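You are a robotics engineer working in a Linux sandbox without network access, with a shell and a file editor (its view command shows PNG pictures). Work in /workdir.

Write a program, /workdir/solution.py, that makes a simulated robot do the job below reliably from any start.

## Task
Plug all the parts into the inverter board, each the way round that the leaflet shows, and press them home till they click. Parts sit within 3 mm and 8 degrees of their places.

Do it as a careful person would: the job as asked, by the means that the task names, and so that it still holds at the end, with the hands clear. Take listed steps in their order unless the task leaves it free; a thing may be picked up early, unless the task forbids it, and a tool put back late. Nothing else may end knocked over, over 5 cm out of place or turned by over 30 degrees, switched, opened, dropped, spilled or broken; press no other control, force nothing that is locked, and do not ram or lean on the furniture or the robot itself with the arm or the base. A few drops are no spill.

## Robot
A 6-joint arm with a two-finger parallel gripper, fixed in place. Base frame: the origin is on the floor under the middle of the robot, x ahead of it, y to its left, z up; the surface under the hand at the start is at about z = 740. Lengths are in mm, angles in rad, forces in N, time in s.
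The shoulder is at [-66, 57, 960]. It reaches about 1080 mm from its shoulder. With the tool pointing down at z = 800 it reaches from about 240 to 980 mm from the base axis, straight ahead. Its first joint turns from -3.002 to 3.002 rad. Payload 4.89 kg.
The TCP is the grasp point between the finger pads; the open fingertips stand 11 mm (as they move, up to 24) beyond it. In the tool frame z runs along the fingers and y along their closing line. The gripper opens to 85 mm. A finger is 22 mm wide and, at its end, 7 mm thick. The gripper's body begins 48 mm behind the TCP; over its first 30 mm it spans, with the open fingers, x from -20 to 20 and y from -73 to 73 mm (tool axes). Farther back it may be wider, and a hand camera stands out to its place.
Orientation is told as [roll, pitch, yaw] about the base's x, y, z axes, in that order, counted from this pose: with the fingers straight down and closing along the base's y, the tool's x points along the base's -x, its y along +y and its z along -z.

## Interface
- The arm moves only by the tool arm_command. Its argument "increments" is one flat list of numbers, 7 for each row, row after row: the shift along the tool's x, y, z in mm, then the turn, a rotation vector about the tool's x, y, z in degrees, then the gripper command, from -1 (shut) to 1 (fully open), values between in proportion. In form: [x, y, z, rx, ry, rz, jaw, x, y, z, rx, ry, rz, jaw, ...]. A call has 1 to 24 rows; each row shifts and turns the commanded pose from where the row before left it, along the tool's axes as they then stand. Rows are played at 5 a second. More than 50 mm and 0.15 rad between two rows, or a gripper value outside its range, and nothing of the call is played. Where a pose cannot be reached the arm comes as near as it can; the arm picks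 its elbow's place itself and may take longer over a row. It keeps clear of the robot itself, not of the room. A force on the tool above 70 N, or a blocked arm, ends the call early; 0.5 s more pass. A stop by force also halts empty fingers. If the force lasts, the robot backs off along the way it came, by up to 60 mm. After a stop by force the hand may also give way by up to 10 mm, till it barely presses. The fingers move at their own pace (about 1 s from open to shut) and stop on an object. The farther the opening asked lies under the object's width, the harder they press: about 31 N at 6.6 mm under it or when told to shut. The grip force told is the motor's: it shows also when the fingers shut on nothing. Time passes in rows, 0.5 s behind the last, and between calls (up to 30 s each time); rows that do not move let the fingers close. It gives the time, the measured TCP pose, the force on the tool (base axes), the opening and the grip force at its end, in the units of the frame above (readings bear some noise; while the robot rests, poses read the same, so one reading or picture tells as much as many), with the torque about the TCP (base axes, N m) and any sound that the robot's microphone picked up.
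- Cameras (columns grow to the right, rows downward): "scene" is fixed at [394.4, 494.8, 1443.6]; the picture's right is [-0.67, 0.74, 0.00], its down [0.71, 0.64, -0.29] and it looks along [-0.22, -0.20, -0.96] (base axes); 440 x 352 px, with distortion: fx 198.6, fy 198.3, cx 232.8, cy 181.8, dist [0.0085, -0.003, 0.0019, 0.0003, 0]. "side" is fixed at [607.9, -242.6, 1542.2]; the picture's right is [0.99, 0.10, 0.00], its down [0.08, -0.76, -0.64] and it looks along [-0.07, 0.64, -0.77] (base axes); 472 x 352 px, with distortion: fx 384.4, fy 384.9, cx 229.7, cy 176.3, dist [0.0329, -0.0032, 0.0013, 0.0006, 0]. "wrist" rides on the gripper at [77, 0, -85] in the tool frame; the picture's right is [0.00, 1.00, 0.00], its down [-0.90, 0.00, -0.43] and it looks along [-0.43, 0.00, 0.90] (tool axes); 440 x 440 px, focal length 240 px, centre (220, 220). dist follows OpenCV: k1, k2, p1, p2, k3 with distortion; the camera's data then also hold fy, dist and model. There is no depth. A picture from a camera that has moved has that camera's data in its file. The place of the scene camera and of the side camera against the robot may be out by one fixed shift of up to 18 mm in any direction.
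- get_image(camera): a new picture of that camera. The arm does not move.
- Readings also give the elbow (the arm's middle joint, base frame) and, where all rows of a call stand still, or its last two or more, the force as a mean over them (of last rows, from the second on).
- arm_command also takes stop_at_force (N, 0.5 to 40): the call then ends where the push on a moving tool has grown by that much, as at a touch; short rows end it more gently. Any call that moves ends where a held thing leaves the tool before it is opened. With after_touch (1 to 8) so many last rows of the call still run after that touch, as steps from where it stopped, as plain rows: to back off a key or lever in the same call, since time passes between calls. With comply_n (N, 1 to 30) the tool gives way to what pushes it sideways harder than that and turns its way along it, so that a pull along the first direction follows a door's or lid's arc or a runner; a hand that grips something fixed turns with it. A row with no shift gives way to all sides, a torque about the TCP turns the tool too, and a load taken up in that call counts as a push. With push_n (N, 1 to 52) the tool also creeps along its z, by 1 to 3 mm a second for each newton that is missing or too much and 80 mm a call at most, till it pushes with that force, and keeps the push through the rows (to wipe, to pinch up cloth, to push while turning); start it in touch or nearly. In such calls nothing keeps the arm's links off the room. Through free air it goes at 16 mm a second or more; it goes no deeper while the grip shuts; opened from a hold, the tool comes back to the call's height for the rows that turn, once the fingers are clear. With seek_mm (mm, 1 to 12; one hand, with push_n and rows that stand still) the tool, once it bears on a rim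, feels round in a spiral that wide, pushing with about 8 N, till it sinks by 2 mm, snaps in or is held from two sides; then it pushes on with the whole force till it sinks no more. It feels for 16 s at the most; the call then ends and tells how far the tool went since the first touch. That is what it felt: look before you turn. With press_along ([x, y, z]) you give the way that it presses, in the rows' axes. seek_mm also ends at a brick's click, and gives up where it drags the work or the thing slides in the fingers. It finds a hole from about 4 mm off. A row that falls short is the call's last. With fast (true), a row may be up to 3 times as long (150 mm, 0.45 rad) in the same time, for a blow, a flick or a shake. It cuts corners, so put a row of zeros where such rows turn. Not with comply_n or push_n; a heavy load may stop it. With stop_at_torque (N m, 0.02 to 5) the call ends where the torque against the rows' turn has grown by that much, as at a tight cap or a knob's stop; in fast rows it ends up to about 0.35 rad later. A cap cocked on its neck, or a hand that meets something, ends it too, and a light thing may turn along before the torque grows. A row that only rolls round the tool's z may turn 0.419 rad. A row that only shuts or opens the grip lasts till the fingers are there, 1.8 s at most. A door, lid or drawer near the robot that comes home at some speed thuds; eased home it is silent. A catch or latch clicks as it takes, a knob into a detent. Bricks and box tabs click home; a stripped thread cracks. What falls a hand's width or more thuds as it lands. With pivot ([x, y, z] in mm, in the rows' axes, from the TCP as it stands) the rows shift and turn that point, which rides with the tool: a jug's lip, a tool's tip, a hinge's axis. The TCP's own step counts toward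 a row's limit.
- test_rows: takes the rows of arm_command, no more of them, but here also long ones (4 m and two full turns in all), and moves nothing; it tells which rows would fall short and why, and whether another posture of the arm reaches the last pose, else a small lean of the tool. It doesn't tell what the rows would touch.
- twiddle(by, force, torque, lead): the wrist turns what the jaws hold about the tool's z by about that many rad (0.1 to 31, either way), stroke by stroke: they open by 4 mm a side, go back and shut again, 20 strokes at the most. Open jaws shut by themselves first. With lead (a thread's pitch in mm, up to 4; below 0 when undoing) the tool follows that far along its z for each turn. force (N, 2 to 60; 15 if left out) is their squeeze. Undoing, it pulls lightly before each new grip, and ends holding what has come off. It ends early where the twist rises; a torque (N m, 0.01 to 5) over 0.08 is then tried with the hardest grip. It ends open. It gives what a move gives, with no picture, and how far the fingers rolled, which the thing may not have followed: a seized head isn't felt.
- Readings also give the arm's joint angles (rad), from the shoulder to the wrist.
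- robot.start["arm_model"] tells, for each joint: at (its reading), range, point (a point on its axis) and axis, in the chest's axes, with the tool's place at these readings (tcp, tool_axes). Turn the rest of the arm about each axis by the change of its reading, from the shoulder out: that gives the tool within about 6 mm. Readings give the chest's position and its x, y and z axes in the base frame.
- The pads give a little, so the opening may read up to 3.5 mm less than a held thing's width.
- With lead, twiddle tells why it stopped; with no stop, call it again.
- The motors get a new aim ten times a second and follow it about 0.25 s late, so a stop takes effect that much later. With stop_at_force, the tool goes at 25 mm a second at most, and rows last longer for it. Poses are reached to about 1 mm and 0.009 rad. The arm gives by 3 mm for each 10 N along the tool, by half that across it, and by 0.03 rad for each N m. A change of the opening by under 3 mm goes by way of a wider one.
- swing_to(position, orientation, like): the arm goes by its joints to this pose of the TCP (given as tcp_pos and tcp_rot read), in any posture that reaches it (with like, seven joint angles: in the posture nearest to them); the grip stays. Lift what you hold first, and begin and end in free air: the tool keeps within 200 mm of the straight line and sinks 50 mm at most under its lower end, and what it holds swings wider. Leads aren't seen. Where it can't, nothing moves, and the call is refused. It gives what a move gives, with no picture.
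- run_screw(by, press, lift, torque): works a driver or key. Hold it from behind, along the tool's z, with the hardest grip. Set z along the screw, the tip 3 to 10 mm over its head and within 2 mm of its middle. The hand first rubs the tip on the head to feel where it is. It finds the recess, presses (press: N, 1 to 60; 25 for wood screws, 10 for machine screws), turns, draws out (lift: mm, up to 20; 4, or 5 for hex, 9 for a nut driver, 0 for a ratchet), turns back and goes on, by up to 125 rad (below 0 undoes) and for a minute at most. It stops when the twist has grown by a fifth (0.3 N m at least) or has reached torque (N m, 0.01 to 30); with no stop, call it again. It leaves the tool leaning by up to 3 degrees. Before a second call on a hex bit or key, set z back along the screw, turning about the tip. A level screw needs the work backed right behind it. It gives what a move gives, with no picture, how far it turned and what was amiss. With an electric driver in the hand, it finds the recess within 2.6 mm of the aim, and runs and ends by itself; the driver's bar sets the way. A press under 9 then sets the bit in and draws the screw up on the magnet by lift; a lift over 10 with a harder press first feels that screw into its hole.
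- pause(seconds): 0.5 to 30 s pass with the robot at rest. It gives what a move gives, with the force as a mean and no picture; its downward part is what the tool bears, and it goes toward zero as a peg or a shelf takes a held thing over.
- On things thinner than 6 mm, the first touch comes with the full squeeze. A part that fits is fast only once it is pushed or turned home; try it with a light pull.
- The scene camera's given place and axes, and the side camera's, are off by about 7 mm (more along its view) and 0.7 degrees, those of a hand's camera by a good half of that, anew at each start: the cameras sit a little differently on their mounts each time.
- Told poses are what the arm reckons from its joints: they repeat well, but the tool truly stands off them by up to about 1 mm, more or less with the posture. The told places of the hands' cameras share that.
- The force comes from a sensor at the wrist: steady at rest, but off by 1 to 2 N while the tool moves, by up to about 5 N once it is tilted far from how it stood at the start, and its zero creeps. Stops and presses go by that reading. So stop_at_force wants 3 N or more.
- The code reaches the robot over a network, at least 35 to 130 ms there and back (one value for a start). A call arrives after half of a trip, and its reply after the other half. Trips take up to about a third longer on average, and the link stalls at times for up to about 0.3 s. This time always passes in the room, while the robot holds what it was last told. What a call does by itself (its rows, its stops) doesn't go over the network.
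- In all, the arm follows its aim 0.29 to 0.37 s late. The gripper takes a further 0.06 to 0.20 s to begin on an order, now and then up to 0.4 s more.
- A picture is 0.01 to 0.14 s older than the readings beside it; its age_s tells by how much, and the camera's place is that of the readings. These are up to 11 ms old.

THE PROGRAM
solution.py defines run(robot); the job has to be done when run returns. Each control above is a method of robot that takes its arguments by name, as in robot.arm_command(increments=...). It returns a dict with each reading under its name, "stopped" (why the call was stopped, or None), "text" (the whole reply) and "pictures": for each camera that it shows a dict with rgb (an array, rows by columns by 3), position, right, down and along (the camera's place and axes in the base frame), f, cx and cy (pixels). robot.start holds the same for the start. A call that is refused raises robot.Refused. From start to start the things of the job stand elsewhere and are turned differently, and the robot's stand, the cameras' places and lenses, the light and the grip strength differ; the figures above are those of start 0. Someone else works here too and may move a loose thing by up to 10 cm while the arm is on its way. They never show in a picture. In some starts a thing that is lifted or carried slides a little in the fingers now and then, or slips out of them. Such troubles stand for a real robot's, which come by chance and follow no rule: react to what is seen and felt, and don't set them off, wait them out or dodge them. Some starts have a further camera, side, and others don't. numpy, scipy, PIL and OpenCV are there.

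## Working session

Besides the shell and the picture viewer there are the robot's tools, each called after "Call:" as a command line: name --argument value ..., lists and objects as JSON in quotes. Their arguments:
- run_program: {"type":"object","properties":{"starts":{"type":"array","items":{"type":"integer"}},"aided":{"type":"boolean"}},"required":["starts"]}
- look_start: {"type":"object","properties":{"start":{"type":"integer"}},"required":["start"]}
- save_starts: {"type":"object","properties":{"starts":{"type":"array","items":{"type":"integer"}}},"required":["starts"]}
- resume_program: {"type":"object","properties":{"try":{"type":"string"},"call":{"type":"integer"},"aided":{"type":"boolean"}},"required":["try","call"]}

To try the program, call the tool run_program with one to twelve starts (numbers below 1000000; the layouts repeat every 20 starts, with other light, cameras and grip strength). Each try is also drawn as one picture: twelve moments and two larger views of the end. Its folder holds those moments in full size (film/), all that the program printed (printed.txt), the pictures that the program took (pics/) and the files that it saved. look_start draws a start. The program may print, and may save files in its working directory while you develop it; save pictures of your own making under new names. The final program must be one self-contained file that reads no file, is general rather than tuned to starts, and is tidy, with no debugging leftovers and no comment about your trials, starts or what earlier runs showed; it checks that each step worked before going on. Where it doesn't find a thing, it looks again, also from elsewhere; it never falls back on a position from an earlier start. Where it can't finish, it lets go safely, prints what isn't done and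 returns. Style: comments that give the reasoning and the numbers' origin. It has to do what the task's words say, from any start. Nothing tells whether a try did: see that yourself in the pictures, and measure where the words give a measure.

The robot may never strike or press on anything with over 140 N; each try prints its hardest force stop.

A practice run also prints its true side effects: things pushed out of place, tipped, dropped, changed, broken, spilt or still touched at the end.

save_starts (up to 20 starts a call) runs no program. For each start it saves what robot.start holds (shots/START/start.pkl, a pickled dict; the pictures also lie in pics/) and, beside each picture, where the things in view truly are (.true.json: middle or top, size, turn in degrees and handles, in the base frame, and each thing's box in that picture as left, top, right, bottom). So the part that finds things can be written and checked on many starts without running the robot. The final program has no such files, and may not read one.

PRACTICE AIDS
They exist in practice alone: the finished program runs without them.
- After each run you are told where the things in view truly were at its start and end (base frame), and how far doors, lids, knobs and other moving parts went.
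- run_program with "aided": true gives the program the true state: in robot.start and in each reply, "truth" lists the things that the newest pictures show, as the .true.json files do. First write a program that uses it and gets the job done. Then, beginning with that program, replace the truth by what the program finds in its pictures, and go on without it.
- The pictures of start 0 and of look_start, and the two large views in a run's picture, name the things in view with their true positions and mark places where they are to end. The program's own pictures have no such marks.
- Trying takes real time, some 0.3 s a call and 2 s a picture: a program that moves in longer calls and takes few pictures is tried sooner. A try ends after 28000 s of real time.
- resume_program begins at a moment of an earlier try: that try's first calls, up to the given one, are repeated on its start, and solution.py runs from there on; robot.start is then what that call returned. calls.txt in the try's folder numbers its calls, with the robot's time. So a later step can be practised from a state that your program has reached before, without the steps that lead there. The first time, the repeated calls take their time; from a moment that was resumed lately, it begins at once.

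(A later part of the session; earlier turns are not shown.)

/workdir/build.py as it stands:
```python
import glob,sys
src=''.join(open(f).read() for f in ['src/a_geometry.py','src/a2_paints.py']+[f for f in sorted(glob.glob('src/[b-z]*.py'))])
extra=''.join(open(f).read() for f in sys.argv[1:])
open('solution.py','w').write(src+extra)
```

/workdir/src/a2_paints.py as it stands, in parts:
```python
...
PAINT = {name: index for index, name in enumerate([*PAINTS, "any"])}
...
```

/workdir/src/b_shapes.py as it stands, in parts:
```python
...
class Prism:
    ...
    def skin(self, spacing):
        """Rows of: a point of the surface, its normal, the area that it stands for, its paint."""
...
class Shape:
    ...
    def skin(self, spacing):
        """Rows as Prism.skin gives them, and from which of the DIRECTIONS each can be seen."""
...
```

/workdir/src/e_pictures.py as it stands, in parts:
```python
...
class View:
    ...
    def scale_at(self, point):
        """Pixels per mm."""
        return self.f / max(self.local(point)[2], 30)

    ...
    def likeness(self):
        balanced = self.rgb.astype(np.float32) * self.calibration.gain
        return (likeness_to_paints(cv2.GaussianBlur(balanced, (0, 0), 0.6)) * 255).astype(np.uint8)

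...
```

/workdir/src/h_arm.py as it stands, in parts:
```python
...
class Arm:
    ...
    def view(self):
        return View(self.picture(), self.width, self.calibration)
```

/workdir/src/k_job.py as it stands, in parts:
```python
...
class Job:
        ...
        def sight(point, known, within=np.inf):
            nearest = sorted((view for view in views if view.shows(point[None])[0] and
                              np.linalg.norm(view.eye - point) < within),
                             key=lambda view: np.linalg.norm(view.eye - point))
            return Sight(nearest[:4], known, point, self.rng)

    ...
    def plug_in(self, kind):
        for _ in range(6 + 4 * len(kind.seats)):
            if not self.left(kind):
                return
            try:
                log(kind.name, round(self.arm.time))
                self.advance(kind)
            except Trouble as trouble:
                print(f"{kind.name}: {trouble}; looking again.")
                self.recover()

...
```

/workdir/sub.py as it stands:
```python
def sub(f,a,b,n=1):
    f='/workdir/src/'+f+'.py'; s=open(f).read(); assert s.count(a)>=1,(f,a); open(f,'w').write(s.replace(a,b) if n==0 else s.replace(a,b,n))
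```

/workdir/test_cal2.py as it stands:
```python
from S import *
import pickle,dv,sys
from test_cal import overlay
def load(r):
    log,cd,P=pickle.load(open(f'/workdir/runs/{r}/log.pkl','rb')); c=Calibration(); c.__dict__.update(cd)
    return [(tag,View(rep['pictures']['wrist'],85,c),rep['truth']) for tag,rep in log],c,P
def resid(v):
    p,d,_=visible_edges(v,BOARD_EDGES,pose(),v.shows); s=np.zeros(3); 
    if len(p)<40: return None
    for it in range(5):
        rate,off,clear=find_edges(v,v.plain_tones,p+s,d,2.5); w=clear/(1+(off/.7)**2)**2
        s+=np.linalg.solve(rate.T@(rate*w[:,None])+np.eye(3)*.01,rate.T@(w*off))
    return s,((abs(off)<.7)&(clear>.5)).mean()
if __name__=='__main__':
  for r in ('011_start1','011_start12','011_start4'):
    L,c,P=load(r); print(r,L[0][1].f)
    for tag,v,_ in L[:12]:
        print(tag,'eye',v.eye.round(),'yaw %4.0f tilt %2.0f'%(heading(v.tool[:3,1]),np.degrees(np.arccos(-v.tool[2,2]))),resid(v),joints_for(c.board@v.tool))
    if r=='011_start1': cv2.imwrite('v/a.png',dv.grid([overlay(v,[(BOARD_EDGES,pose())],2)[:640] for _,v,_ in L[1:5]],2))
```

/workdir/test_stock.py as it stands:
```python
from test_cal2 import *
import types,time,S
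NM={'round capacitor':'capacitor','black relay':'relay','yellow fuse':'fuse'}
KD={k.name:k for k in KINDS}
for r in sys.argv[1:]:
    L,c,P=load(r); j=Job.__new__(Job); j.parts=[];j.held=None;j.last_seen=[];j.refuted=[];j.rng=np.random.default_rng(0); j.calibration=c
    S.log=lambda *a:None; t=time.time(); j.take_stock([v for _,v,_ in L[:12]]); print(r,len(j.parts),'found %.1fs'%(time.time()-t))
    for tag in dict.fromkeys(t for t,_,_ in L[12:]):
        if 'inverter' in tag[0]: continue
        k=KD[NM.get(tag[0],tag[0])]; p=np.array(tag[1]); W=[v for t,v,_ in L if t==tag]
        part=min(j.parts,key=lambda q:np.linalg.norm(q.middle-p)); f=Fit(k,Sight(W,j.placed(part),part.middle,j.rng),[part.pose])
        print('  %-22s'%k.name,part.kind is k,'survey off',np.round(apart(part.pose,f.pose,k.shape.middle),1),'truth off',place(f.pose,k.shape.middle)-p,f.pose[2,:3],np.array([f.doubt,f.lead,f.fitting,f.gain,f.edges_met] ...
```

View /workdir/v/a.png

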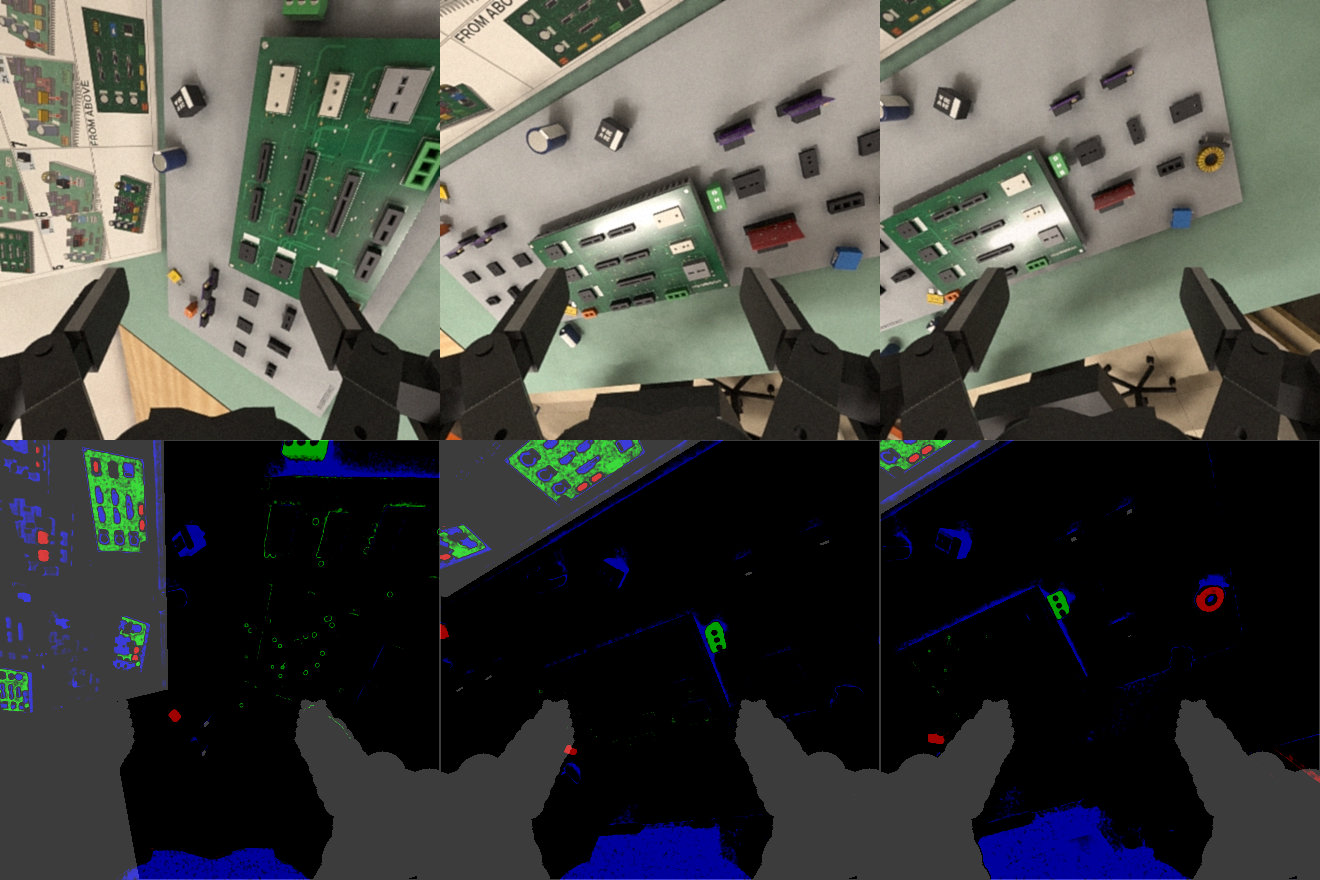

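```bash
cd /workdir && export OMP_NUM_THREADS=1 && python3 - <<'EOF'
from sub import sub
sub('e_pictures','''        self.gain = (self.likeness.astype(np.float32) - explained) / 255
        self.gain[PAINT["any"]] = 0
''','')
sub('e_pictures','''        self.open = self.depth > 0
''','''        self.open = self.depth > 0
        self.gain = (self.likeness.astype(np.float32) - explained) * (self.open / np.float32(255))
        self.gain[PAINT["any"]] = 0
''')
sub('g_parts','''        self.strength = (self.fitting + self.gain + self.edges_met) * (self.seen > 100 and self.gain > 0.1)''','''        self.strength = (self.fitting + self.gain + self.edges_met) * (self.gain > 0.1)
        # A shape that is mostly hidden fits too easily. From any side it shows an eighth of its skin.
        whole = shape.skin(2.0)[0][:, 6].sum() / 8 * sum(e.view.scale_at(sight.point) ** 2 for e in sight.evidence)
        self.strength *= min(1, self.seen / max(0.5 * whole, 150))''')
EOF
python3 test_stock.py 011_start1 011_start4 011_start12 | cut -c1-170
```

```text
011_start1 14 found 15.7s
  capacitor              True survey off [0.9 3.5] truth off [ 0.54 -0.32 -2.52] [-0.01 -0.01  1.  ] [   0.2  1069.72    0.85    0.66    0.75]
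  fuse                   True survey off [  1.2 179.9] truth off [ 0.51  0.01 -1.95] [-0.01 -1.    0.04] [  0.19 309.35   0.93   0.67   0.69]
  capacitor              True survey off [0.9 6.3] truth off [-0.12  0.49 -2.79] [ 0.01 -0.    1.  ] [   0.23 1594.49    0.84    0.37    0.6 ]
  gate driver card       True survey off [1.3 2.1] truth off [ 0.01 -0.04 -2.18] [0.01 0.05 1.  ] [  0.18 971.09   0.82   0.46   0.59]
  orange terminal block  True survey off [  9.6 179.2] truth off [ 0.76  0.31 -2.35] [-0.03  0.01  1.  ] [  0.17 155.29   0.84   0.68   0.78]
  fuse                   True survey off [  1.4 179.7] truth off [ 0.58 -0.26 -1.96] [0.01 1.   0.08] [  0.22 420.64   0.89   0.68   0.72]
  current sensor         True survey off [  1.2 179.4] truth off [ 6.13 -3.41 -2.49] [-0.02  1.   -0.01] [ 0.21 15.17  0.88  0.69  0.78]
  capacitor              True survey off [ 1.3 11.1] truth off [-0.04  0.15 -2.66] [ 0.01 -0.01  1.  ] [  0.21 856.32   0.86   0.4    0.57]
  relay                  True survey off [1.1 2.9] truth off [ 0.12 -0.7  -1.75] [0.01 0.   1.  ] [   0.19 1029.17    0.94    0.55    0.68]
  control card           True survey off [5.4 5.1] truth off [-0.38 -0.7  -2.57] [-0.01  0.05  1.  ] [   0.19 1594.62    0.81    0.55    0.59]
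  green terminal block   True survey off [1.1 1.3] truth off [-0.76 -0.84 -3.27] [0.   0.01 1.  ] [  0.17 232.81   0.89   0.73   0.74]
  ring choke             True survey off [1.3 6.3] truth off [-0.71  0.1  -2.26] [ 0.01 -1.   -0.06] [   0.18 1147.15    0.88    0.69    0.74]
011_start4 15 found 11.8s
  capacitor              True survey off [1.1 3.4] truth off [-0.31 -0.21 -1.62] [-0.   -0.01  1.  ] [   0.19 1298.12    0.86    0.68    0.82]
  orange terminal block  True survey off [0.1 1.1] truth off [-0.38  0.17 -1.34] [-0.   -0.02  1.  ] [  0.14 213.78   0.85   0.68   0.82]
  gate driver card       True survey off [0.7 0.3] truth off [-0.18 -0.1  -1.67] [0.   0.06 1.  ] [   0.18 1220.96    0.86    0.51    0.67]
  fuse                   True survey off [0.2 0.6] truth off [-0.64 -0.42 -1.5 ] [-0.   -1.    0.05] [  0.16 366.88   0.94   0.72   0.77]
  capacitor              True survey off [0.4 0.9] truth off [ 0.48  0.68 -1.05] [ 0.98  0.18 -0.  ] [   0.18 1117.96    0.89    0.7     0.68]
  fuse                   True survey off [  0.9 178.1] truth off [-0.01  0.45 -1.36] [-0.01 -1.    0.05] [  0.16 818.22   0.95   0.77   0.77]
  capacitor              True survey off [0.2 1. ] truth off [ 0.    0.15 -1.81] [0.01 0.01 1.  ] [   0.18 1522.72    0.95    0.57    0.79]
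  relay                  True survey off [0.3 0.7] truth off [-0.22  0.03 -0.78] [ 0.   -0.01  1.  ] [   0.13 1273.81    0.94    0.46    0.88]
  green terminal block   True survey off [0.3 0.6] truth off [-0.24  0.08 -1.48] [ 0.01 -0.01  1.  ] [  0.15 469.81   0.91   0.74   0.83]
  control card           True survey off [1.  1.9] truth off [-0.26 -0.66 -1.37] [0.   0.04 1.  ] [   0.14 2538.15    0.9     0.6     0.62]
  current sensor         True survey off [0.3 1.1] truth off [-0.41  0.09 -1.27] [-0.01  1.   -0.01] [ 0.19 80.25  0.93  0.74  0.85]
  ring choke             True survey off [0.9 3.2] truth off [-0.37  0.85 -0.82] [ 0.   -1.   -0.06] [   0.16 1333.2     0.87    0.65    0.77]
011_start12 15 found 12.2s
  capacitor              True survey off [ 5.3 13.6] truth off [ 0.13  3.01 -5.64] [ 1.    0.04 -0.08] [  0.53 207.53   0.54  -0.16   0.21]
  gate driver card       True survey off [0.9 2.1] truth off [-1.34  0.73 -1.96] [0.01 0.03 1.  ] [   0.14 1674.15    0.88    0.56    0.73]
  orange terminal block  True survey off [0.6 1.7] truth off [-1.41  0.33 -1.64] [ 0.   -0.02  1.  ] [  0.15 403.16   0.89   0.73   0.82]
  fuse                   True survey off [0.4 0.7] truth off [-1.64  1.43 -1.42] [ 0.   -1.    0.06] [   0.15 1032.5     0.89    0.7     0.8 ]
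  fuse                   True survey off [0.5 0.4] truth off [-1.89  1.13 -1.34] [-0.01  1.    0.05] [  0.15 749.54   0.94   0.72   0.79]
  capacitor              True survey off [0.8 1.6] truth off [-0.88  0.44 -2.14] [-0.01 -0.01  1.  ] [   0.15 2322.18    0.91    0.59    0.83]
  relay                  True survey off [ 6.1 90.6] truth off [-0.88  1.26 -1.16] [ 1. -0. -0.] [  0.12 184.93   0.96   0.76   0.83]
  capacitor              True survey off [0.4 0.2] truth off [-1.65  1.67 -2.06] [0.01 0.01 1.  ] [   0.18 1560.36    0.91    0.53    0.8 ]
  current sensor         True survey off [0.3 0.9] truth off [-1.38  1.98 -1.24] [-0.    1.   -0.01] [0.21 0.   0.92 0.74 0.87]
  green terminal block   True survey off [0.6 1.2] truth off [-1.86  1.58 -1.83] [-0.01 -0.01  1.  ] [  0.13 544.39   0.85   0.68   0.78]
  control card           True survey off [1.3 1.7] truth off [-1.31  1.46 -1.52] [0.01 0.04 1.  ] [   0.16 2995.75    0.91    0.57    0.65]
  ring choke             True survey off [0.7 2.1] truth off [-2.28  1.83 -1.07] [-0.13 -0.97 -0.19] [   0.16 1807.83    0.9     0.67    0.78]
```

```bash
cd /workdir && python3 build.py rec.py
```

```text
(no output)
```

Call:
run_program --starts '[1,2,3,4,5,7,10,11,12,13,15,17]' --aided true

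```text
start 1: the program ran to its end; ended at 1056 s after 538 calls; force stops 0; side effects: none; picture: runs/013_start1/film.png
truly, at the start (base frame, mm): gate driver card middle [626.0, 555.0, 771.0], turned -45.0 degrees; gate driver card middle [576.0, 604.0, 771.0], turned -45.0 degrees; gate driver card middle [908.0, 272.0, 771.0], turned -45.0 degrees; gate driver card middle [958.0, 223.0, 771.0], turned -45.0 degrees; round capacitor middle [852.0, 432.0, 771.0], turned 72.0 degrees; round capacitor middle [603.0, 651.0, 771.0], turned 0.0 degrees; round capacitor middle [398.0, 655.0, 763.0], turned 165.0 degrees; ring choke middle [1047.0, 247.0, 757.0], turned 18.0 degrees; current sensor middle [793.0, 441.0, 755.0], turned 24.0 degrees; control card middle [820.0, 169.0, 774.0], turned -45.0 degrees; black relay middle [745.0, 121.0, 765.0], turned 89.0 degrees; yellow fuse middle [369.0, 561.0, 752.0], turned 164.0 degrees; yellow fuse middle [695.0, 553.0, 752.0], turned 92.0 degrees; orange terminal block middle [512.0, 400.0, 763.0], turned -90.0 degrees; green terminal block middle [990.0, 304.0, 763.0], turned -142.0 degrees
truly, at the end (base frame, mm): gate driver card middle [742.0, 352.0, 802.0], turned -45.0 degrees; gate driver card middle [710.0, 320.0, 802.0], turned -45.0 degrees; gate driver card middle [675.0, 355.0, 802.0], turned -45.0 degrees; gate driver card middle [707.0, 387.0, 802.0], turned -45.0 degrees; round capacitor middle [594.0, 373.0, 803.0], turned -45.0 degrees; round capacitor middle [661.0, 439.0, 803.0], turned -45.0 degrees; round capacitor middle [627.0, 406.0, 803.0], turned -45.0 degrees; ring choke middle [792.0, 304.0, 805.0], turned 135.0 degrees; current sensor middle [759.0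, 271.0, 798.0], turned -45.0 degrees; control card middle [665.0, 307.0, 805.0], turned -45.0 degrees; black relay middle [731.0, 236.0, 798.0], turned -45.0 degrees; yellow fuse middle [638.0, 284.0, 797.0], turned 135.0 degrees; yellow fuse middle [606.0, 316.0, 797.0], turned 135.0 degrees; orange terminal block middle [556.0, 361.0, 795.0], turned -45.0 degrees; green terminal block middle [674.0, 243.0, 795.0], turned -45.0 degrees; inverter main board middle [686.0, 332.0, 770.0], turned -45.0 degrees
3 troubles; All parts are plugged in. 1056

start 2: the program ran to its end; ended at 968 s after 484 calls; force stops 0; side effects: none; picture: runs/013_start2/film.png
truly, at the start (base frame, mm): gate driver card middle [520.0, 590.0, 771.0], turned -45.0 degrees; gate driver card middle [470.0, 640.0, 771.0], turned -45.0 degrees; gate driver card middle [802.0, 307.0, 771.0], turned -45.0 degrees; gate driver card middle [852.0, 258.0, 771.0], turned -45.0 degrees; round capacitor middle [612.0, 633.0, 771.0], turned 120.0 degrees; round capacitor middle [301.0, 495.0, 771.0], turned 53.0 degrees; round capacitor middle [367.0, 470.0, 771.0], turned 79.0 degrees; ring choke middle [669.0, 153.0, 757.0], turned 61.0 degrees; current sensor middle [888.0, 123.0, 755.0], turned 157.0 degrees; control card middle [714.0, 205.0, 774.0], turned -45.0 degrees; black relay middle [783.0, 463.0, 765.0], turned -15.0 degrees; yellow fuse middle [519.0, 645.0, 752.0], turned -44.0 degrees; yellow fuse middle [196.0, 530.0, 744.0], turned 167.0 degrees; orange terminal block middle [396.0, 437.0, 763.0], turned 40.0 degrees; green terminal block middle [816.0, 400.0, 763.0], turned 13.0 degrees; inverter main board middle [580.0, 368.0, 770.0], turned -45.0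 degrees
truly, at the end (base frame, mm): gate driver card middle [636.0, 387.0, 802.0], turned -45.0 degrees; gate driver card middle [605.0, 355.0, 802.0], turned -45.0 degrees; gate driver card middle [569.0, 390.0, 802.0], turned -45.0 degrees; gate driver card middle [601.0, 422.0, 802.0], turned -45.0 degrees; round capacitor middle [521.0, 442.0, 803.0], turned -45.0 degrees; round capacitor middle [554.0, 475.0, 803.0], turned -45.0 degrees; round capacitor middle [488.0, 409.0, 803.0], turned -45.0 degrees; ring choke middle [686.0, 340.0, 805.0], turned 135.0 degrees; current sensor middle [653.0, 306.0, 798.0], turned -45.0 degrees; control card middle [560.0, 342.0, 805.0], turned -45.0 degrees; black relay middle [626.0, 271.0, 798.0], turned -45.0 degrees; yellow fuse middle [500.0, 352.0, 797.0], turned 135.0 degrees; yellow fuse middle [532.0, 319.0, 797.0], turned 135.0 degrees; orange terminal block middle [450.0, 395.0, 796.0], turned -45.0 degrees; green terminal block middle [568.0, 278.0, 796.0], turned -45.0 degrees; inverter main board middle [580.0, 368.0, 770.0], turned -45.0 degrees
2 troubles; All parts are plugged in. 968

start 3: the program ran to its end; ended at 1253 s after 628 calls; force stops 0; side effects: none; picture: runs/013_start3/film.png
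truly, at the start (base frame, mm): gate driver card middle [685.0, -50.0, 771.0], turned -90.0 degrees; gate driver card middle [685.0, 20.0, 771.0], turned -90.0 degrees; gate driver card middle [685.0, -450.0, 771.0], turned -90.0 degrees; gate driver card middle [685.0, -520.0, 771.0], turned -90.0 degrees; round capacitor middle [492.0, -25.0, 771.0], turned -171.0 degrees; round capacitor middle [706.0, -128.0, 771.0], turned -47.0 degrees; round capacitor middle [780.0, 8.0, 771.0], turned 144.0 degrees; ring choke middle [491.0, -602.0, 757.0], turned 31.0 degrees; current sensor middle [722.0, -268.0, 755.0], turned 13.0 degrees; control card middle [550.0, -460.0, 774.0], turned -90.0 degrees; black relay middle [747.0, -416.0, 765.0], turned 155.0 degrees; yellow fuse middle [728.0, -177.0, 752.0], turned 131.0 degrees; yellow fuse middle [627.0, 159.0, 747.0], turned -62.0 degrees; orange terminal block middle [429.0, -82.0, 750.0], turned -115.0 degrees; green terminal block middle [704.0, -681.0, 755.0], turned 124.0 degrees; inverter main board middle [570.0, -250.0, 770.0], turned -90.0 degrees
truly, at the end (base frame, mm): gate driver card middle [579.0, -276.0, 802.0], turned -90.0 degrees; gate driver card middle [624.0, -276.0, 802.0], turned -90.0 degrees; gate driver card middle [579.0, -226.0, 802.0], turned -90.0 degrees; gate driver card middle [624.0, -226.0, 802.0], turned -90.0 degrees; round capacitor middle [628.0, -156.0, 803.0], turned -90.0 degrees; round capacitor middle [581.0, -156.0, 803.0], turned -90.0 degrees; round capacitor middle [534.0, -156.0, 803.0], turned -90.0 degrees; ring choke middle [625.0, -345.0, 805.0], turned -90.0 degrees; current sensor middle [578.0, -345.0, 798.0], turned -90.0 degrees; control card middle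 [538.0, -254.0, 805.0], turned -90.0 degrees; black relay middle [534.0, -350.0, 798.0], turned -90.0 degrees; yellow fuse middle [502.0, -205.0, 797.0], turned 90.0 degrees; yellow fuse middle [502.0, -250.0, 797.0], turned 90.0 degrees; orange terminal block middle [498.0, -138.0, 796.0], turned -90.0 degrees; green terminal block middle [499.0, -305.0, 795.0], turned -90.0 degrees; inverter main board middle [570.0, -250.0, 770.0], turned -90.0 degrees
9 troubles; All parts are plugged in. 1253

start 4: the program ran to its end; ended at 992 s after 487 calls; force stops 0; side effects: none; picture: runs/013_start4/film.png
truly, at the start (base frame, mm): gate driver card middle [685.0, 0.0, 771.0], turned -90.0 degrees; gate driver card middle [685.0, 70.0, 771.0], turned -90.0 degrees; gate driver card middle [685.0, -400.0, 771.0], turned -90.0 degrees; gate driver card middle [685.0, -470.0, 771.0], turned -90.0 degrees; round capacitor middle [771.0, -195.0, 771.0], turned -75.0 degrees; round capacitor middle [404.0, 177.0, 763.0], turned 99.0 degrees; round capacitor middle [422.0, 30.0, 755.0], turned -88.0 degrees; ring choke middle [550.0, -556.0, 757.0], turned -117.0 degrees; current sensor middle [469.0, -495.0, 755.0], turned 158.0 degrees; control card middle [550.0, -410.0, 774.0], turned -90.0 degrees; black relay middle [743.0, -272.0, 765.0], turned 36.0 degrees; yellow fuse middle [491.0, -19.0, 752.0], turned -126.0 degrees; yellow fuse middle [777.0, 49.0, 752.0], turned 55.0 degrees; orange terminal block middle [726.0, 93.0, 763.0], turned 84.0 degrees; green terminal block middle [624.0, -359.0, 763.0], turned -1.0 degrees; inverter main board middle [570.0, -200.0, 770.0], turned -90.0 degrees
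truly, at the end (base frame, mm): gate driver card middle [624.0, -226.0, 802.0], turned -90.0 degrees; gate driver card middle [579.0, -226.0, 802.0], turned -90.0 degrees; gate driver card middle [624.0, -176.0, 802.0], turned -90.0 degrees; gate driver card middle [579.0, -176.0, 802.0], turned -90.0 degrees; round capacitor middle [628.0, -106.0, 803.0], turned -90.0 degrees; round capacitor middle [581.0, -106.0, 803.0], turned -90.0 degrees; round capacitor middle [534.0, -106.0, 803.0], turned -90.0 degrees; ring choke middle [625.0, -295.0, 805.0], turned -90.0 degrees; current sensor middle [578.0, -295.0, 798.0], turned -90.0 degrees; control card middle [538.0, -204.0, 805.0], turned -90.0 degrees; black relay middle [534.0, -300.0, 798.0], turned -90.0 degrees; yellow fuse middle [502.0, -155.0, 797.0], turned 90.0 degrees; yellow fuse middle [502.0, -200.0, 797.0], turned 90.0 degrees; orange terminal block middle [498.0, -88.0, 795.0], turned -90.0 degrees; green terminal block middle [499.0, -255.0, 795.0], turned -90.0 degrees; inverter main board middle [570.0, -200.0, 770.0], turned -90.0 degrees
1 troubles; All parts are plugged in. 992

start 5: the program ran to its end; ended at 897 s after 468 calls; force stops 0; side effects: none; picture: runs/013_start5/film.png
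truly, at the start (base frame, mm): gate driver card middle [100.0, 685.0, 771.0], turned 0.0 degrees; gate driver card middle [30.0, 685.0, 771.0], turned 0.0 degrees; gate driver card middle [500.0, 685.0, 771.0], turned 0.0 degrees; gate driver card middle [570.0, 685.0, 771.0], turned 0.0 degrees; round capacitor middle [188.0, 768.0, 771.0], turned -52.0 degrees; round capacitor middle [106.0, 460.0, 771.0], turned 107.0 degrees; round capacitor middle [35.0, 726.0, 771.0], turned -80.0 degrees; ring choke middle [721.0, 679.0, 749.0], turned -137.0 degrees; current sensor middle [594.0, 475.0, 755.0], turned 5.0 degrees; control card middle [510.0, 550.0, 774.0], turned 0.0 degrees; black relay middle [438.0, 763.0, 765.0], turned -145.0 degrees; yellow fuse middle [25.0, 512.0, 752.0], turned -16.0 degrees; yellow fuse middle [60.0, 528.0, 752.0], turned 101.0 degrees; orange terminal block middle [-3.0, 425.0, 750.0], turned 135.0 degrees; green terminal block middle [552.0, 772.0, 763.0], turned -54.0 degrees
truly, at the end (base frame, mm): gate driver card middle [326.0, 624.0, 802.0], turned 0.0 degrees; gate driver card middle [326.0, 579.0, 802.0], turned 0.0 degrees; gate driver card middle [276.0, 579.0, 802.0], turned 0.0 degrees; gate driver card middle [276.0, 624.0, 802.0], turned 0.0 degrees; round capacitor middle [206.0, 534.0, 803.0], turned 0.0 degrees; round capacitor middle [206.0, 581.0, 803.0], turned 0.0 degrees; round capacitor middle [206.0, 628.0, 804.0], turned 0.0 degrees; ring choke middle [395.0, 625.0, 805.0], turned 0.0 degrees; current sensor middle [396.0, 578.0, 798.0], turned 0.0 degrees; control card middle [304.0, 538.0, 805.0], turned 0.0 degrees; black relay middle [400.0, 534.0, 798.0], turned 0.0 degrees; yellow fuse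 middle [300.0, 502.0, 797.0], turned 180.0 degrees; yellow fuse middle [255.0, 502.0, 797.0], turned 180.0 degrees; orange terminal block middle [188.0, 498.0, 795.0], turned 0.0 degrees; green terminal block middle [355.0, 499.0, 795.0], turned 0.0 degrees; inverter main board middle [300.0, 570.0, 770.0], turned 0.0 degrees
3 troubles; All parts are plugged in. 897

start 7: the program ran to its end; ended at 907 s after 456 calls; force stops 0; side effects: none; picture: runs/013_start7/film.png
truly, at the start (base frame, mm): gate driver card middle [50.0, 685.0, 771.0], turned 0.0 degrees; gate driver card middle [-20.0, 685.0, 771.0], turned 0.0 degrees; gate driver card middle [450.0, 685.0, 771.0], turned 0.0 degrees; gate driver card middle [520.0, 685.0, 771.0], turned 0.0 degrees; round capacitor middle [66.0, 763.0, 771.0], turned 149.0 degrees; round capacitor middle [-54.0, 775.0, 771.0], turned 52.0 degrees; round capacitor middle [127.0, 428.0, 755.0], turned -2.0 degrees; ring choke middle [543.0, 518.0, 757.0], turned 156.0 degrees; current sensor middle [533.0, 774.0, 755.0], turned 135.0 degrees; control card middle [460.0, 550.0, 774.0], turned 0.0 degrees; black relay middle [372.0, 421.0, 754.0], turned -71.0 degrees; yellow fuse middle [-96.0, 460.0, 752.0], turned -91.0 degrees; yellow fuse middle [198.0, 746.0, 752.0], turned 130.0 degrees; orange terminal block middle [177.0, 707.0, 763.0], turned 54.0 degrees; green terminal block middle [387.0, 678.0, 763.0], turned 176.0 degrees; inverter main board middle [250.0, 570.0, 770.0], turned 0.0 degrees
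truly, at the end (base frame, mm): gate driver card middle [276.0, 623.0, 802.0], turned 0.0 degrees; gate driver card middle [276.0, 578.0, 802.0], turned 0.0 degrees; gate driver card middle [226.0, 578.0, 802.0], turned 0.0 degrees; gate driver card middle [227.0, 623.0, 802.0], turned 0.0 degrees; round capacitor middle [156.0, 581.0, 803.0], turned 0.0 degrees; round capacitor middle [156.0, 628.0, 803.0], turned 0.0 degrees; round capacitor middle [157.0, 534.0, 803.0], turned 0.0 degrees; ring choke middle [346.0, 625.0, 806.0], turned 180.0 degrees; current sensor middle [345.0, 578.0, 798.0], turned 0.0 degrees; control card middle [255.0, 537.0, 805.0], turned 0.0 degrees; black relay middle [350.0, 534.0, 798.0], turned 0.0 degrees; yellow fuse middle [250.0, 502.0, 797.0], turned 180.0 degrees; yellow fuse middle [205.0, 502.0, 797.0], turned 180.0 degrees; orange terminal block middle [138.0, 498.0, 795.0], turned 0.0 degrees; green terminal block middle [305.0, 499.0, 796.0], turned 0.0 degrees; inverter main board middle [250.0, 570.0, 770.0], turned 0.0 degrees
0 troubles; All parts are plugged in. 907

start 10: the program ran to its end; ended at 901 s after 461 calls; force stops 0; side effects: none; picture: runs/013_start10/film.png
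truly, at the start (base frame, mm): gate driver card middle [519.0, 520.0, 771.0], turned -45.0 degrees; gate driver card middle [470.0, 569.0, 771.0], turned -45.0 degrees; gate driver card middle [802.0, 237.0, 771.0], turned -45.0 degrees; gate driver card middle [852.0, 187.0, 771.0], turned -45.0 degrees; round capacitor middle [382.0, 390.0, 771.0], turned -103.0 degrees; round capacitor middle [624.0, 526.0, 771.0], turned 91.0 degrees; round capacitor middle [555.0, 550.0, 771.0], turned 125.0 degrees; ring choke middle [897.0, 273.0, 757.0], turned 16.0 degrees; current sensor middle [716.0, 17.0, 755.0], turned 176.0 degrees; control card middle [714.0, 134.0, 774.0], turned -45.0 degrees; black relay middle [780.0, -94.0, 757.0], turned -22.0 degrees; yellow fuse middle [296.0, 582.0, 748.0], turned -78.0 degrees; yellow fuse middle [492.0, 490.0, 755.0], turned 167.0 degrees; orange terminal block middle [248.0, 499.0, 763.0], turned 32.0 degrees; green terminal block middle [714.0, 181.0, 756.0], turned -58.0 degrees
truly, at the end (base frame, mm): gate driver card middle [636.0, 317.0, 802.0], turned -45.0 degrees; gate driver card middle [605.0, 284.0, 802.0], turned -45.0 degrees; gate driver card middle [569.0, 320.0, 802.0], turned -45.0 degrees; gate driver card middle [601.0, 352.0, 802.0], turned -45.0 degrees; round capacitor middle [555.0, 404.0, 803.0], turned -45.0 degrees; round capacitor middle [521.0, 371.0, 803.0], turned -45.0 degrees; round capacitor middle [488.0, 338.0, 803.0], turned -45.0 degrees; ring choke middle [686.0, 269.0, 805.0], turned -45.0 degrees; current sensor middle [653.0, 235.0, 798.0], turned -45.0 degrees; control card middle [560.0, 271.0, 805.0], turned -45.0 degrees; black relay middle [625.0, 201.0, 798.0],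 turned -45.0 degrees; yellow fuse middle [532.0, 249.0, 797.0], turned 135.0 degrees; yellow fuse middle [500.0, 281.0, 797.0], turned 135.0 degrees; orange terminal block middle [450.0, 325.0, 796.0], turned -45.0 degrees; green terminal block middle [569.0, 208.0, 796.0], turned -45.0 degrees; inverter main board middle [580.0, 297.0, 770.0], turned -45.0 degrees
2 troubles; All parts are plugged in. 901

start 11: the program ran to its end; ended at 1660 s after 855 calls; force stops 0; side effects: none; picture: runs/013_start11/film.png
truly, at the start (base frame, mm): gate driver card middle [626.0, 555.0, 771.0], turned -45.0 degrees; gate driver card middle [576.0, 604.0, 771.0], turned -45.0 degrees; gate driver card middle [908.0, 272.0, 771.0], turned -45.0 degrees; gate driver card middle [958.0, 223.0, 771.0], turned -45.0 degrees; round capacitor middle [706.0, 537.0, 771.0], turned 139.0 degrees; round capacitor middle [672.0, 581.0, 771.0], turned -46.0 degrees; round capacitor middle [321.0, 571.0, 755.0], turned -125.0 degrees; ring choke middle [776.0, 139.0, 757.0], turned -33.0 degrees; current sensor middle [818.0, 394.0, 755.0], turned -38.0 degrees; control card middle [820.0, 169.0, 774.0], turned -45.0 degrees; black relay middle [745.0, 466.0, 765.0], turned -107.0 degrees; yellow fuse middle [487.0, 392.0, 752.0], turned -56.0 degrees; yellow fuse middle [432.0, 498.0, 752.0], turned 109.0 degrees; orange terminal block middle [459.0, 678.0, 755.0], turned 7.0 degrees; green terminal block middle [881.0, 71.0, 763.0], turned -28.0 degrees
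truly, at the end (base frame, mm): gate driver card middle [743.0, 352.0, 802.0], turned -45.0 degrees; gate driver card middle [675.0, 355.0, 802.0], turned -45.0 degrees; gate driver card middle [707.0, 387.0, 802.0], turned -45.0 degrees; gate driver card middle [711.0, 320.0, 802.0], turned -45.0 degrees; round capacitor middle [661.0, 440.0, 803.0], turned -45.0 degrees; round capacitor middle [628.0, 407.0, 803.0], turned -45.0 degrees; round capacitor middle [594.0, 374.0, 803.0], turned -45.0 degrees; ring choke middle [733.0, 11.0, 759.0], turned -117.0 degrees; current sensor middle [759.0, 271.0, 798.0], turned -45.0 degrees; control card middle [666.0, 307.0, 805.0], turned -45.0 degrees; black relay middle [732.0, 236.0, 798.0], turned -45.0 degrees; yellow fuse middle [606.0, 316.0, 797.0], turned 135.0 degrees; yellow fuse middle [638.0, 284.0, 797.0], turned 135.0 degrees; orange terminal block middle [556.0, 360.0, 795.0], turned -45.0 degrees; green terminal block middle [675.0, 243.0, 795.0], turned -45.0 degrees; inverter main board middle [686.0, 332.0, 770.0], turned -45.0 degrees
24 troubles; Not plugged in: 1 x ring choke 1660

start 12: the program ran to its end; ended at 1013 s after 526 calls; force stops 0; side effects: none; picture: runs/013_start12/film.png
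truly, at the start (base frame, mm): gate driver card middle [555.0, 626.0, 771.0], turned -45.0 degrees; gate driver card middle [505.0, 675.0, 771.0], turned -45.0 degrees; gate driver card middle [838.0, 343.0, 771.0], turned -45.0 degrees; gate driver card middle [887.0, 293.0, 771.0], turned -45.0 degrees; round capacitor middle [394.0, 472.0, 771.0], turned 132.0 degrees; round capacitor middle [729.0, 474.0, 771.0], turned -39.0 degrees; round capacitor middle [392.0, 776.0, 755.0], turned 49.0 degrees; ring choke middle [943.0, 149.0, 753.0], turned 62.0 degrees; current sensor middle [824.0, 393.0, 755.0], turned -109.0 degrees; control card middle [749.0, 240.0, 774.0], turned -45.0 degrees; black relay middle [463.0, 343.0, 754.0], turned 41.0 degrees; yellow fuse middle [586.0, 665.0, 752.0], turned -138.0 degrees; yellow fuse middle [559.0, 689.0, 752.0], turned -144.0 degrees; orange terminal block middle [390.0, 537.0, 763.0], turned 42.0 degrees; green terminal block middle [697.0, 211.0, 763.0], turned 140.0 degrees; inverter main board middle [615.0, 403.0, 770.0], turned -45.0 degrees
truly, at the end (base frame, mm): gate driver card middle [671.0, 423.0, 802.0], turned -45.0 degrees; gate driver card middle [640.0, 391.0, 802.0], turned -45.0 degrees; gate driver card middle [605.0, 426.0, 802.0], turned -45.0 degrees; gate driver card middle [636.0, 458.0, 802.0], turned -45.0 degrees; round capacitor middle [590.0, 510.0, 803.0], turned -45.0 degrees; round capacitor middle [557.0, 477.0, 803.0], turned -45.0 degrees; round capacitor middle [523.0, 444.0, 803.0], turned -45.0 degrees; ring choke middle [721.0, 375.0, 805.0], turned 135.0 degrees; current sensor middle [688.0, 341.0, 798.0], turned -45.0 degrees; control card middle [595.0, 377.0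, 805.0], turned -45.0 degrees; black relay middle [661.0, 307.0, 798.0], turned -45.0 degrees; yellow fuse middle [535.0, 387.0, 797.0], turned 135.0 degrees; yellow fuse middle [567.0, 355.0, 797.0], turned 135.0 degrees; orange terminal block middle [485.0, 431.0, 796.0], turned -45.0 degrees; green terminal block middle [604.0, 314.0, 796.0], turned -45.0 degrees; inverter kit board middle [658.0, 446.0, 750.0], turned -45.0 degrees
6 troubles; All parts are plugged in. 1013

start 13: the program ran to its end; ended at 1014 s after 514 calls; force stops 0; side effects: none; picture: runs/013_start13/film.png
truly, at the start (base frame, mm): gate driver card middle [520.0, 520.0, 771.0], turned -45.0 degrees; gate driver card middle [470.0, 569.0, 771.0], turned -45.0 degrees; gate driver card middle [802.0, 237.0, 771.0], turned -45.0 degrees; gate driver card middle [852.0, 187.0, 771.0], turned -45.0 degrees; round capacitor middle [649.0, 453.0, 771.0], turned 31.0 degrees; round capacitor middle [726.0, 436.0, 771.0], turned -77.0 degrees; round capacitor middle [288.0, 436.0, 771.0], turned -146.0 degrees; ring choke middle [857.0, 324.0, 757.0], turned 155.0 degrees; current sensor middle [696.0, 93.0, 755.0], turned 171.0 degrees; control card middle [714.0, 134.0, 774.0], turned -45.0 degrees; black relay middle [661.0, 518.0, 765.0], turned -61.0 degrees; yellow fuse middle [590.0, 482.0, 752.0], turned 178.0 degrees; yellow fuse middle [266.0, 598.0, 744.0], turned 105.0 degrees; orange terminal block middle [406.0, 416.0, 763.0], turned -105.0 degrees; green terminal block middle [759.0, 302.0, 763.0], turned 164.0 degrees
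truly, at the end (base frame, mm): gate driver card middle [636.0, 316.0, 802.0], turned -45.0 degrees; gate driver card middle [604.0, 284.0, 802.0], turned -45.0 degrees; gate driver card middle [569.0, 320.0, 802.0], turned -45.0 degrees; gate driver card middle [601.0, 351.0, 802.0], turned -45.0 degrees; round capacitor middle [488.0, 338.0, 803.0], turned -45.0 degrees; round capacitor middle [521.0, 371.0, 803.0], turned -45.0 degrees; round capacitor middle [554.0, 404.0, 803.0], turned -45.0 degrees; ring choke middle [686.0, 268.0, 805.0], turned -45.0 degrees; current sensor middle [653.0, 235.0, 798.0], turned -45.0 degrees; control card middle [560.0, 271.0, 805.0], turned -45.0 degrees; black relay middle [625.0, 200.0, 798.0], turned -45.0 degrees; yellow fuse middle [500.0, 280.0, 797.0], turned 135.0 degrees; yellow fuse middle [532.0, 249.0, 797.0], turned 135.0 degrees; orange terminal block middle [450.0, 325.0, 795.0], turned -45.0 degrees; green terminal block middle [568.0, 208.0, 796.0], turned -45.0 degrees; inverter main board middle [580.0, 297.0, 770.0], turned -45.0 degrees
2 troubles; All parts are plugged in. 1014

start 15: the program ran to its end; ended at 1211 s after 685 calls; force stops 0; side effects: none; picture: runs/013_start15/film.png
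truly, at the start (base frame, mm): gate driver card middle [520.0, 590.0, 771.0], turned -45.0 degrees; gate driver card middle [470.0, 640.0, 771.0], turned -45.0 degrees; gate driver card middle [802.0, 307.0, 771.0], turned -45.0 degrees; gate driver card middle [852.0, 258.0, 771.0], turned -45.0 degrees; round capacitor middle [772.0, 458.0, 771.0], turned 163.0 degrees; round capacitor middle [620.0, 620.0, 771.0], turned 94.0 degrees; round capacitor middle [320.0, 695.0, 763.0], turned 44.0 degrees; ring choke middle [652.0, 196.0, 757.0], turned -179.0 degrees; current sensor middle [903.0, 125.0, 753.0], turned 97.0 degrees; control card middle [714.0, 205.0, 774.0], turned -45.0 degrees; black relay middle [895.0, 335.0, 765.0], turned 166.0 degrees; yellow fuse middle [641.0, 466.0, 752.0], turned -137.0 degrees; yellow fuse middle [591.0, 542.0, 752.0], turned 79.0 degrees; orange terminal block middle [343.0, 481.0, 763.0], turned 8.0 degrees; green terminal block middle [852.0, 368.0, 763.0], turned -23.0 degrees; inverter main board middle [580.0, 368.0, 770.0], turned -45.0 degrees
truly, at the end (base frame, mm): gate driver card middle [636.0, 387.0, 802.0], turned -45.0 degrees; gate driver card middle [604.0, 355.0, 802.0], turned -45.0 degrees; gate driver card middle [569.0, 391.0, 802.0], turned -45.0 degrees; gate driver card middle [601.0, 422.0, 802.0], turned -45.0 degrees; round capacitor middle [488.0, 409.0, 803.0], turned -45.0 degrees; round capacitor middle [555.0, 475.0, 803.0], turned -45.0 degrees; round capacitor middle [521.0, 442.0, 803.0], turned -45.0 degrees; ring choke middle [686.0, 339.0, 805.0], turned 135.0 degrees; current sensor middle [653.0, 306.0, 798.0], turned -45.0 degrees; control card middle [560.0, 342.0, 805.0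], turned -45.0 degrees; black relay middle [626.0, 271.0, 798.0], turned -45.0 degrees; yellow fuse middle [641.0, 466.0, 752.0], turned -137.0 degrees; yellow fuse middle [500.0, 352.0, 797.0], turned 135.0 degrees; orange terminal block middle [450.0, 396.0, 795.0], turned -45.0 degrees; green terminal block middle [569.0, 279.0, 795.0], turned -45.0 degrees; inverter kit board middle [622.0, 410.0, 750.0], turned -45.0 degrees
29 troubles; Not plugged in: 1 x fuse 1211

start 17: the program ran to its end; ended at 933 s after 486 calls; force stops 0; side effects: none; picture: runs/013_start17/film.png
truly, at the start (base frame, mm): gate driver card middle [100.0, 635.0, 771.0], turned 0.0 degrees; gate driver card middle [30.0, 635.0, 771.0], turned 0.0 degrees; gate driver card middle [500.0, 635.0, 771.0], turned 0.0 degrees; gate driver card middle [570.0, 635.0, 771.0], turned 0.0 degrees; round capacitor middle [424.0, 655.0, 771.0], turned 169.0 degrees; round capacitor middle [-51.0, 460.0, 771.0], turned 2.0 degrees; round capacitor middle [-43.0, 362.0, 755.0], turned 8.0 degrees; ring choke middle [579.0, 414.0, 757.0], turned -42.0 degrees; current sensor middle [578.0, 463.0, 755.0], turned 31.0 degrees; control card middle [510.0, 500.0, 774.0], turned 0.0 degrees; black relay middle [748.0, 438.0, 757.0], turned 63.0 degrees; yellow fuse middle [267.0, 676.0, 752.0], turned 14.0 degrees; yellow fuse middle [172.0, 634.0, 752.0], turned 159.0 degrees; orange terminal block middle [12.0, 449.0, 763.0], turned 151.0 degrees; green terminal block middle [559.0, 681.0, 763.0], turned -19.0 degrees; inverter main board middle [300.0, 520.0, 770.0], turned 0.0 degrees
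truly, at the end (base frame, mm): gate driver card middle [327.0, 574.0, 802.0], turned 0.0 degrees; gate driver card middle [326.0, 529.0, 802.0], turned 0.0 degrees; gate driver card middle [277.0, 529.0, 802.0], turned 0.0 degrees; gate driver card middle [277.0, 574.0, 802.0], turned 0.0 degrees; round capacitor middle [206.0, 578.0, 803.0], turned 0.0 degrees; round capacitor middle [207.0, 531.0, 803.0], turned 0.0 degrees; round capacitor middle [206.0, 484.0, 803.0], turned 0.0 degrees; ring choke middle [396.0, 575.0, 805.0], turned 0.0 degrees; current sensor middle [395.0, 528.0, 798.0], turned 0.0 degrees; control card middle [304.0, 487.0, 805.0], turned 0.0 degrees; black relay middle [401.0, 484.0, 798.0], turned 0.0 degrees; yellow fuse middle [255.0, 452.0, 797.0], turned 180.0 degrees; yellow fuse middle [300.0, 452.0, 797.0], turned 180.0 degrees; orange terminal block middle [189.0, 448.0, 795.0], turned 0.0 degrees; green terminal block middle [355.0, 449.0, 795.0], turned 0.0 degrees; inverter main board middle [300.0, 520.0, 770.0], turned 0.0 degrees
2 troubles; All parts are plugged in. 933
```

```bash
cd /workdir; for n in 1 2 3 4 5 7 10 11 12 13 15 17; do echo "== $n"; grep -n "again\|HEARD\|While\|seek\|not in\|holds\|early\|no stop\|pressed" runs/013_start$n/log.txt | sed 's/; looking again.//; s/the commanded pose is now the measured one//' | cut -c1-150 | awk '{k=$0; sub(/^[0-9]+:/,"",k); if(k==p){c++}else{if(c)print "   x"c+1; c=0; print}; p=k} END{if(c)print "   x"c+1}'; done
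```

```text
== 1
33:  no stop [-0.22 0.20 17.0]
124:capacitor: the arm did not get there (stopped in row 13: the held thing left the tool; )
144:  seek stopped in row 1: it sank and bears again, or is held from two sides;  False [0.30 0.78 3.3 0.09 -0.39 0.02] [0.00 4.1 -1.20]
147:  not in [-1.36 1.00 2.41 0.47 -0.15 0.23]
155:  seek stopped in row 1: it sank and bears again, or is held from two sides;  False [4.8 -0.70 3.9 0.66 -0.47 1.17] [-0.28 3.4 -0.60]
158:  not in [1.61 0.89 2.37 2.31 3.00 0.36]
== 2
254:green terminal block: the green terminal block has moved
259:green terminal block: the green terminal block is not where it was
== 3
38:gate driver card: the capacitor beside it is not where it was
71:  no stop [-1.17 -3.8 16.9]
104:  no stop [-6.3 -2.21 18.0]
108:  not in [-1.20 1.87 4.8 3.4 1.68 -5.7]
118:  not in [2.31 -5.7 6.2 -3.8 -2.50 4.2]
121:capacitor: the capacitor has slid, and the fingers no longer fit beside it
140:  no stop [0.22 -1.20 16.7]
157:  no stop [-0.97 -2.80 15.9]
174:  no stop [0.23 -2.20 16.0]
184:current sensor: the fingers met something on the way down
   x6
277:  no stop [0.82 -2.10 12.8]
294:  no stop [0.03 -4.8 14.8]
388:  seek stopped in row 1: it sank and bears again, or is held from two sides;  False [-2.67 -0.38 -2.57 0.13 0.53 0.53] [0.40 -0.10 -0.20]
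391:  not in [-1.68 0.20 -3.3 -0.03 0.83 0.73]
399:  seek None False [-2.00 -0.93 -3.4 0.65 1.43 0.54] [-3.6 13.9 6.3]
402:  not in [-0.93 -0.62 -3.9 0.62 1.01 0.33]
== 4
155:current sensor: the current sensor has slid, and the fingers no longer fit beside it
266:  no stop [0.72 5.7 16.9]
== 5
97:  no stop [-0.30 -2.31 17.9]
114:  no stop [-1.60 -1.31 16.5]
131:  no stop [-0.70 -2.71 17.5]
216:fuse: the fuse has moved
221:fuse: the fuse beside it is not where it was
239:  seek stopped in row 1: it sank and bears again, or is held from two sides;  True [-0.28 2.36 0.38 8.7 -0.43 -0.14] [0.60 0.10 0.90]
== 7
== 10
93:capacitor: the capacitor has slid, and the fingers no longer fit beside it
101:  seek stopped in row 1: it sank and bears again, or is held from two sides;  False [0.40 -0.93 1.52 0.87 1.01 -0.76] [-0.84 1.70 0.50]
== 11
33:  no stop [0.01 -3.7 15.5]
36:  no stop [-0.84 -3.1 15.0]
40:  not in [1.15 1.85 -8.1 0.39 -0.20 -0.07]
47:  no stop [-1.27 -2.55 7.9]
51:  not in [1.15 0.82 -6.5 0.30 -0.66 0.43]
58:  no stop [-0.85 -1.41 8.3]
62:  not in [0.52 1.12 -7.2 0.10 -0.90 -0.45]
65:gate driver card: the gate driver card would not go in
72:  no stop [-1.27 -0.71 0.30]
76:  not in [1.00 0.01 -5.4 0.07 -0.08 -0.17]
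83:  no stop [-0.49 -0.64 0.40]
87:  not in [0.50 -0.14 -5.0 -0.01 -0.52 -0.19]
103:  no stop [1.14 -4.5 16.2]
120:  no stop [-3.1 -2.55 16.2]
137:  no stop [-2.75 -2.48 15.2]
154:  no stop [-2.11 -3.7 14.4]
165:capacitor: the arm did not get there (stopped in row 13: the held thing left the tool; )
200:  no stop [-4.0 -2.27 17.1]
217:  no stop [-2.18 -3.7 16.8]
257:ring choke: the arm did not get there (stopped in row 10: the held thing left the tool; )
268:ring choke: the fingers shut at 26 mm, not on the ring choke
   x9
358:control card: the arm did not get there (stopped in row 13: the held thing left the tool; )
378:  seek stopped in row 1: it sank and bears again, or is held from two sides;  True [0.30 -5.3 -0.08 -3.2 -0.83 0.04] [-2.90 -0.50 1.40]
410:  no stop [-3.9 4.2 17.1]
427:  no stop [-3.6 4.6 17.1]
444:  no stop [-4.8 -0.43 17.3]
485:ring choke: the fingers shut at 26 mm, not on the ring choke
   x10
== 12
98:  seek stopped in row 1: it sank and bears again, or is held from two sides;  True [-1.41 0.34 -0.34 0.47 0.68 -0.10] [0.50 0.64 0.90]
160:  seek stopped in row 1: it sank and bears again, or is held from two sides;  True [0.30 -2.55 -0.15 -1.28 0.32 -0.67] [-0.99 -0.42 0.40]
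170:ring choke: the arm did not get there (stopped in row 8: the held thing left the tool; )
179:ring choke: the ring choke has moved
184:ring choke: the ring choke is not where it was
303:orange terminal block: the arm did not get there (stopped in row 15: the held thing left the tool; )
== 13
183:ring choke: the arm did not get there (stopped in row 8: the held thing left the tool; )
196:ring choke: the arm stopped (stopped in row 8: the held thing left the tool; )
== 15
228:fuse: there is no way to grip the fuse
   x13
324:green terminal block: the green terminal block has moved
333:green terminal block: the green terminal block is not where it was
386:fuse: there is no way to grip the fuse
   x14
== 17
254:fuse: the fuse has moved
259:fuse: the fuse is not where it was
```

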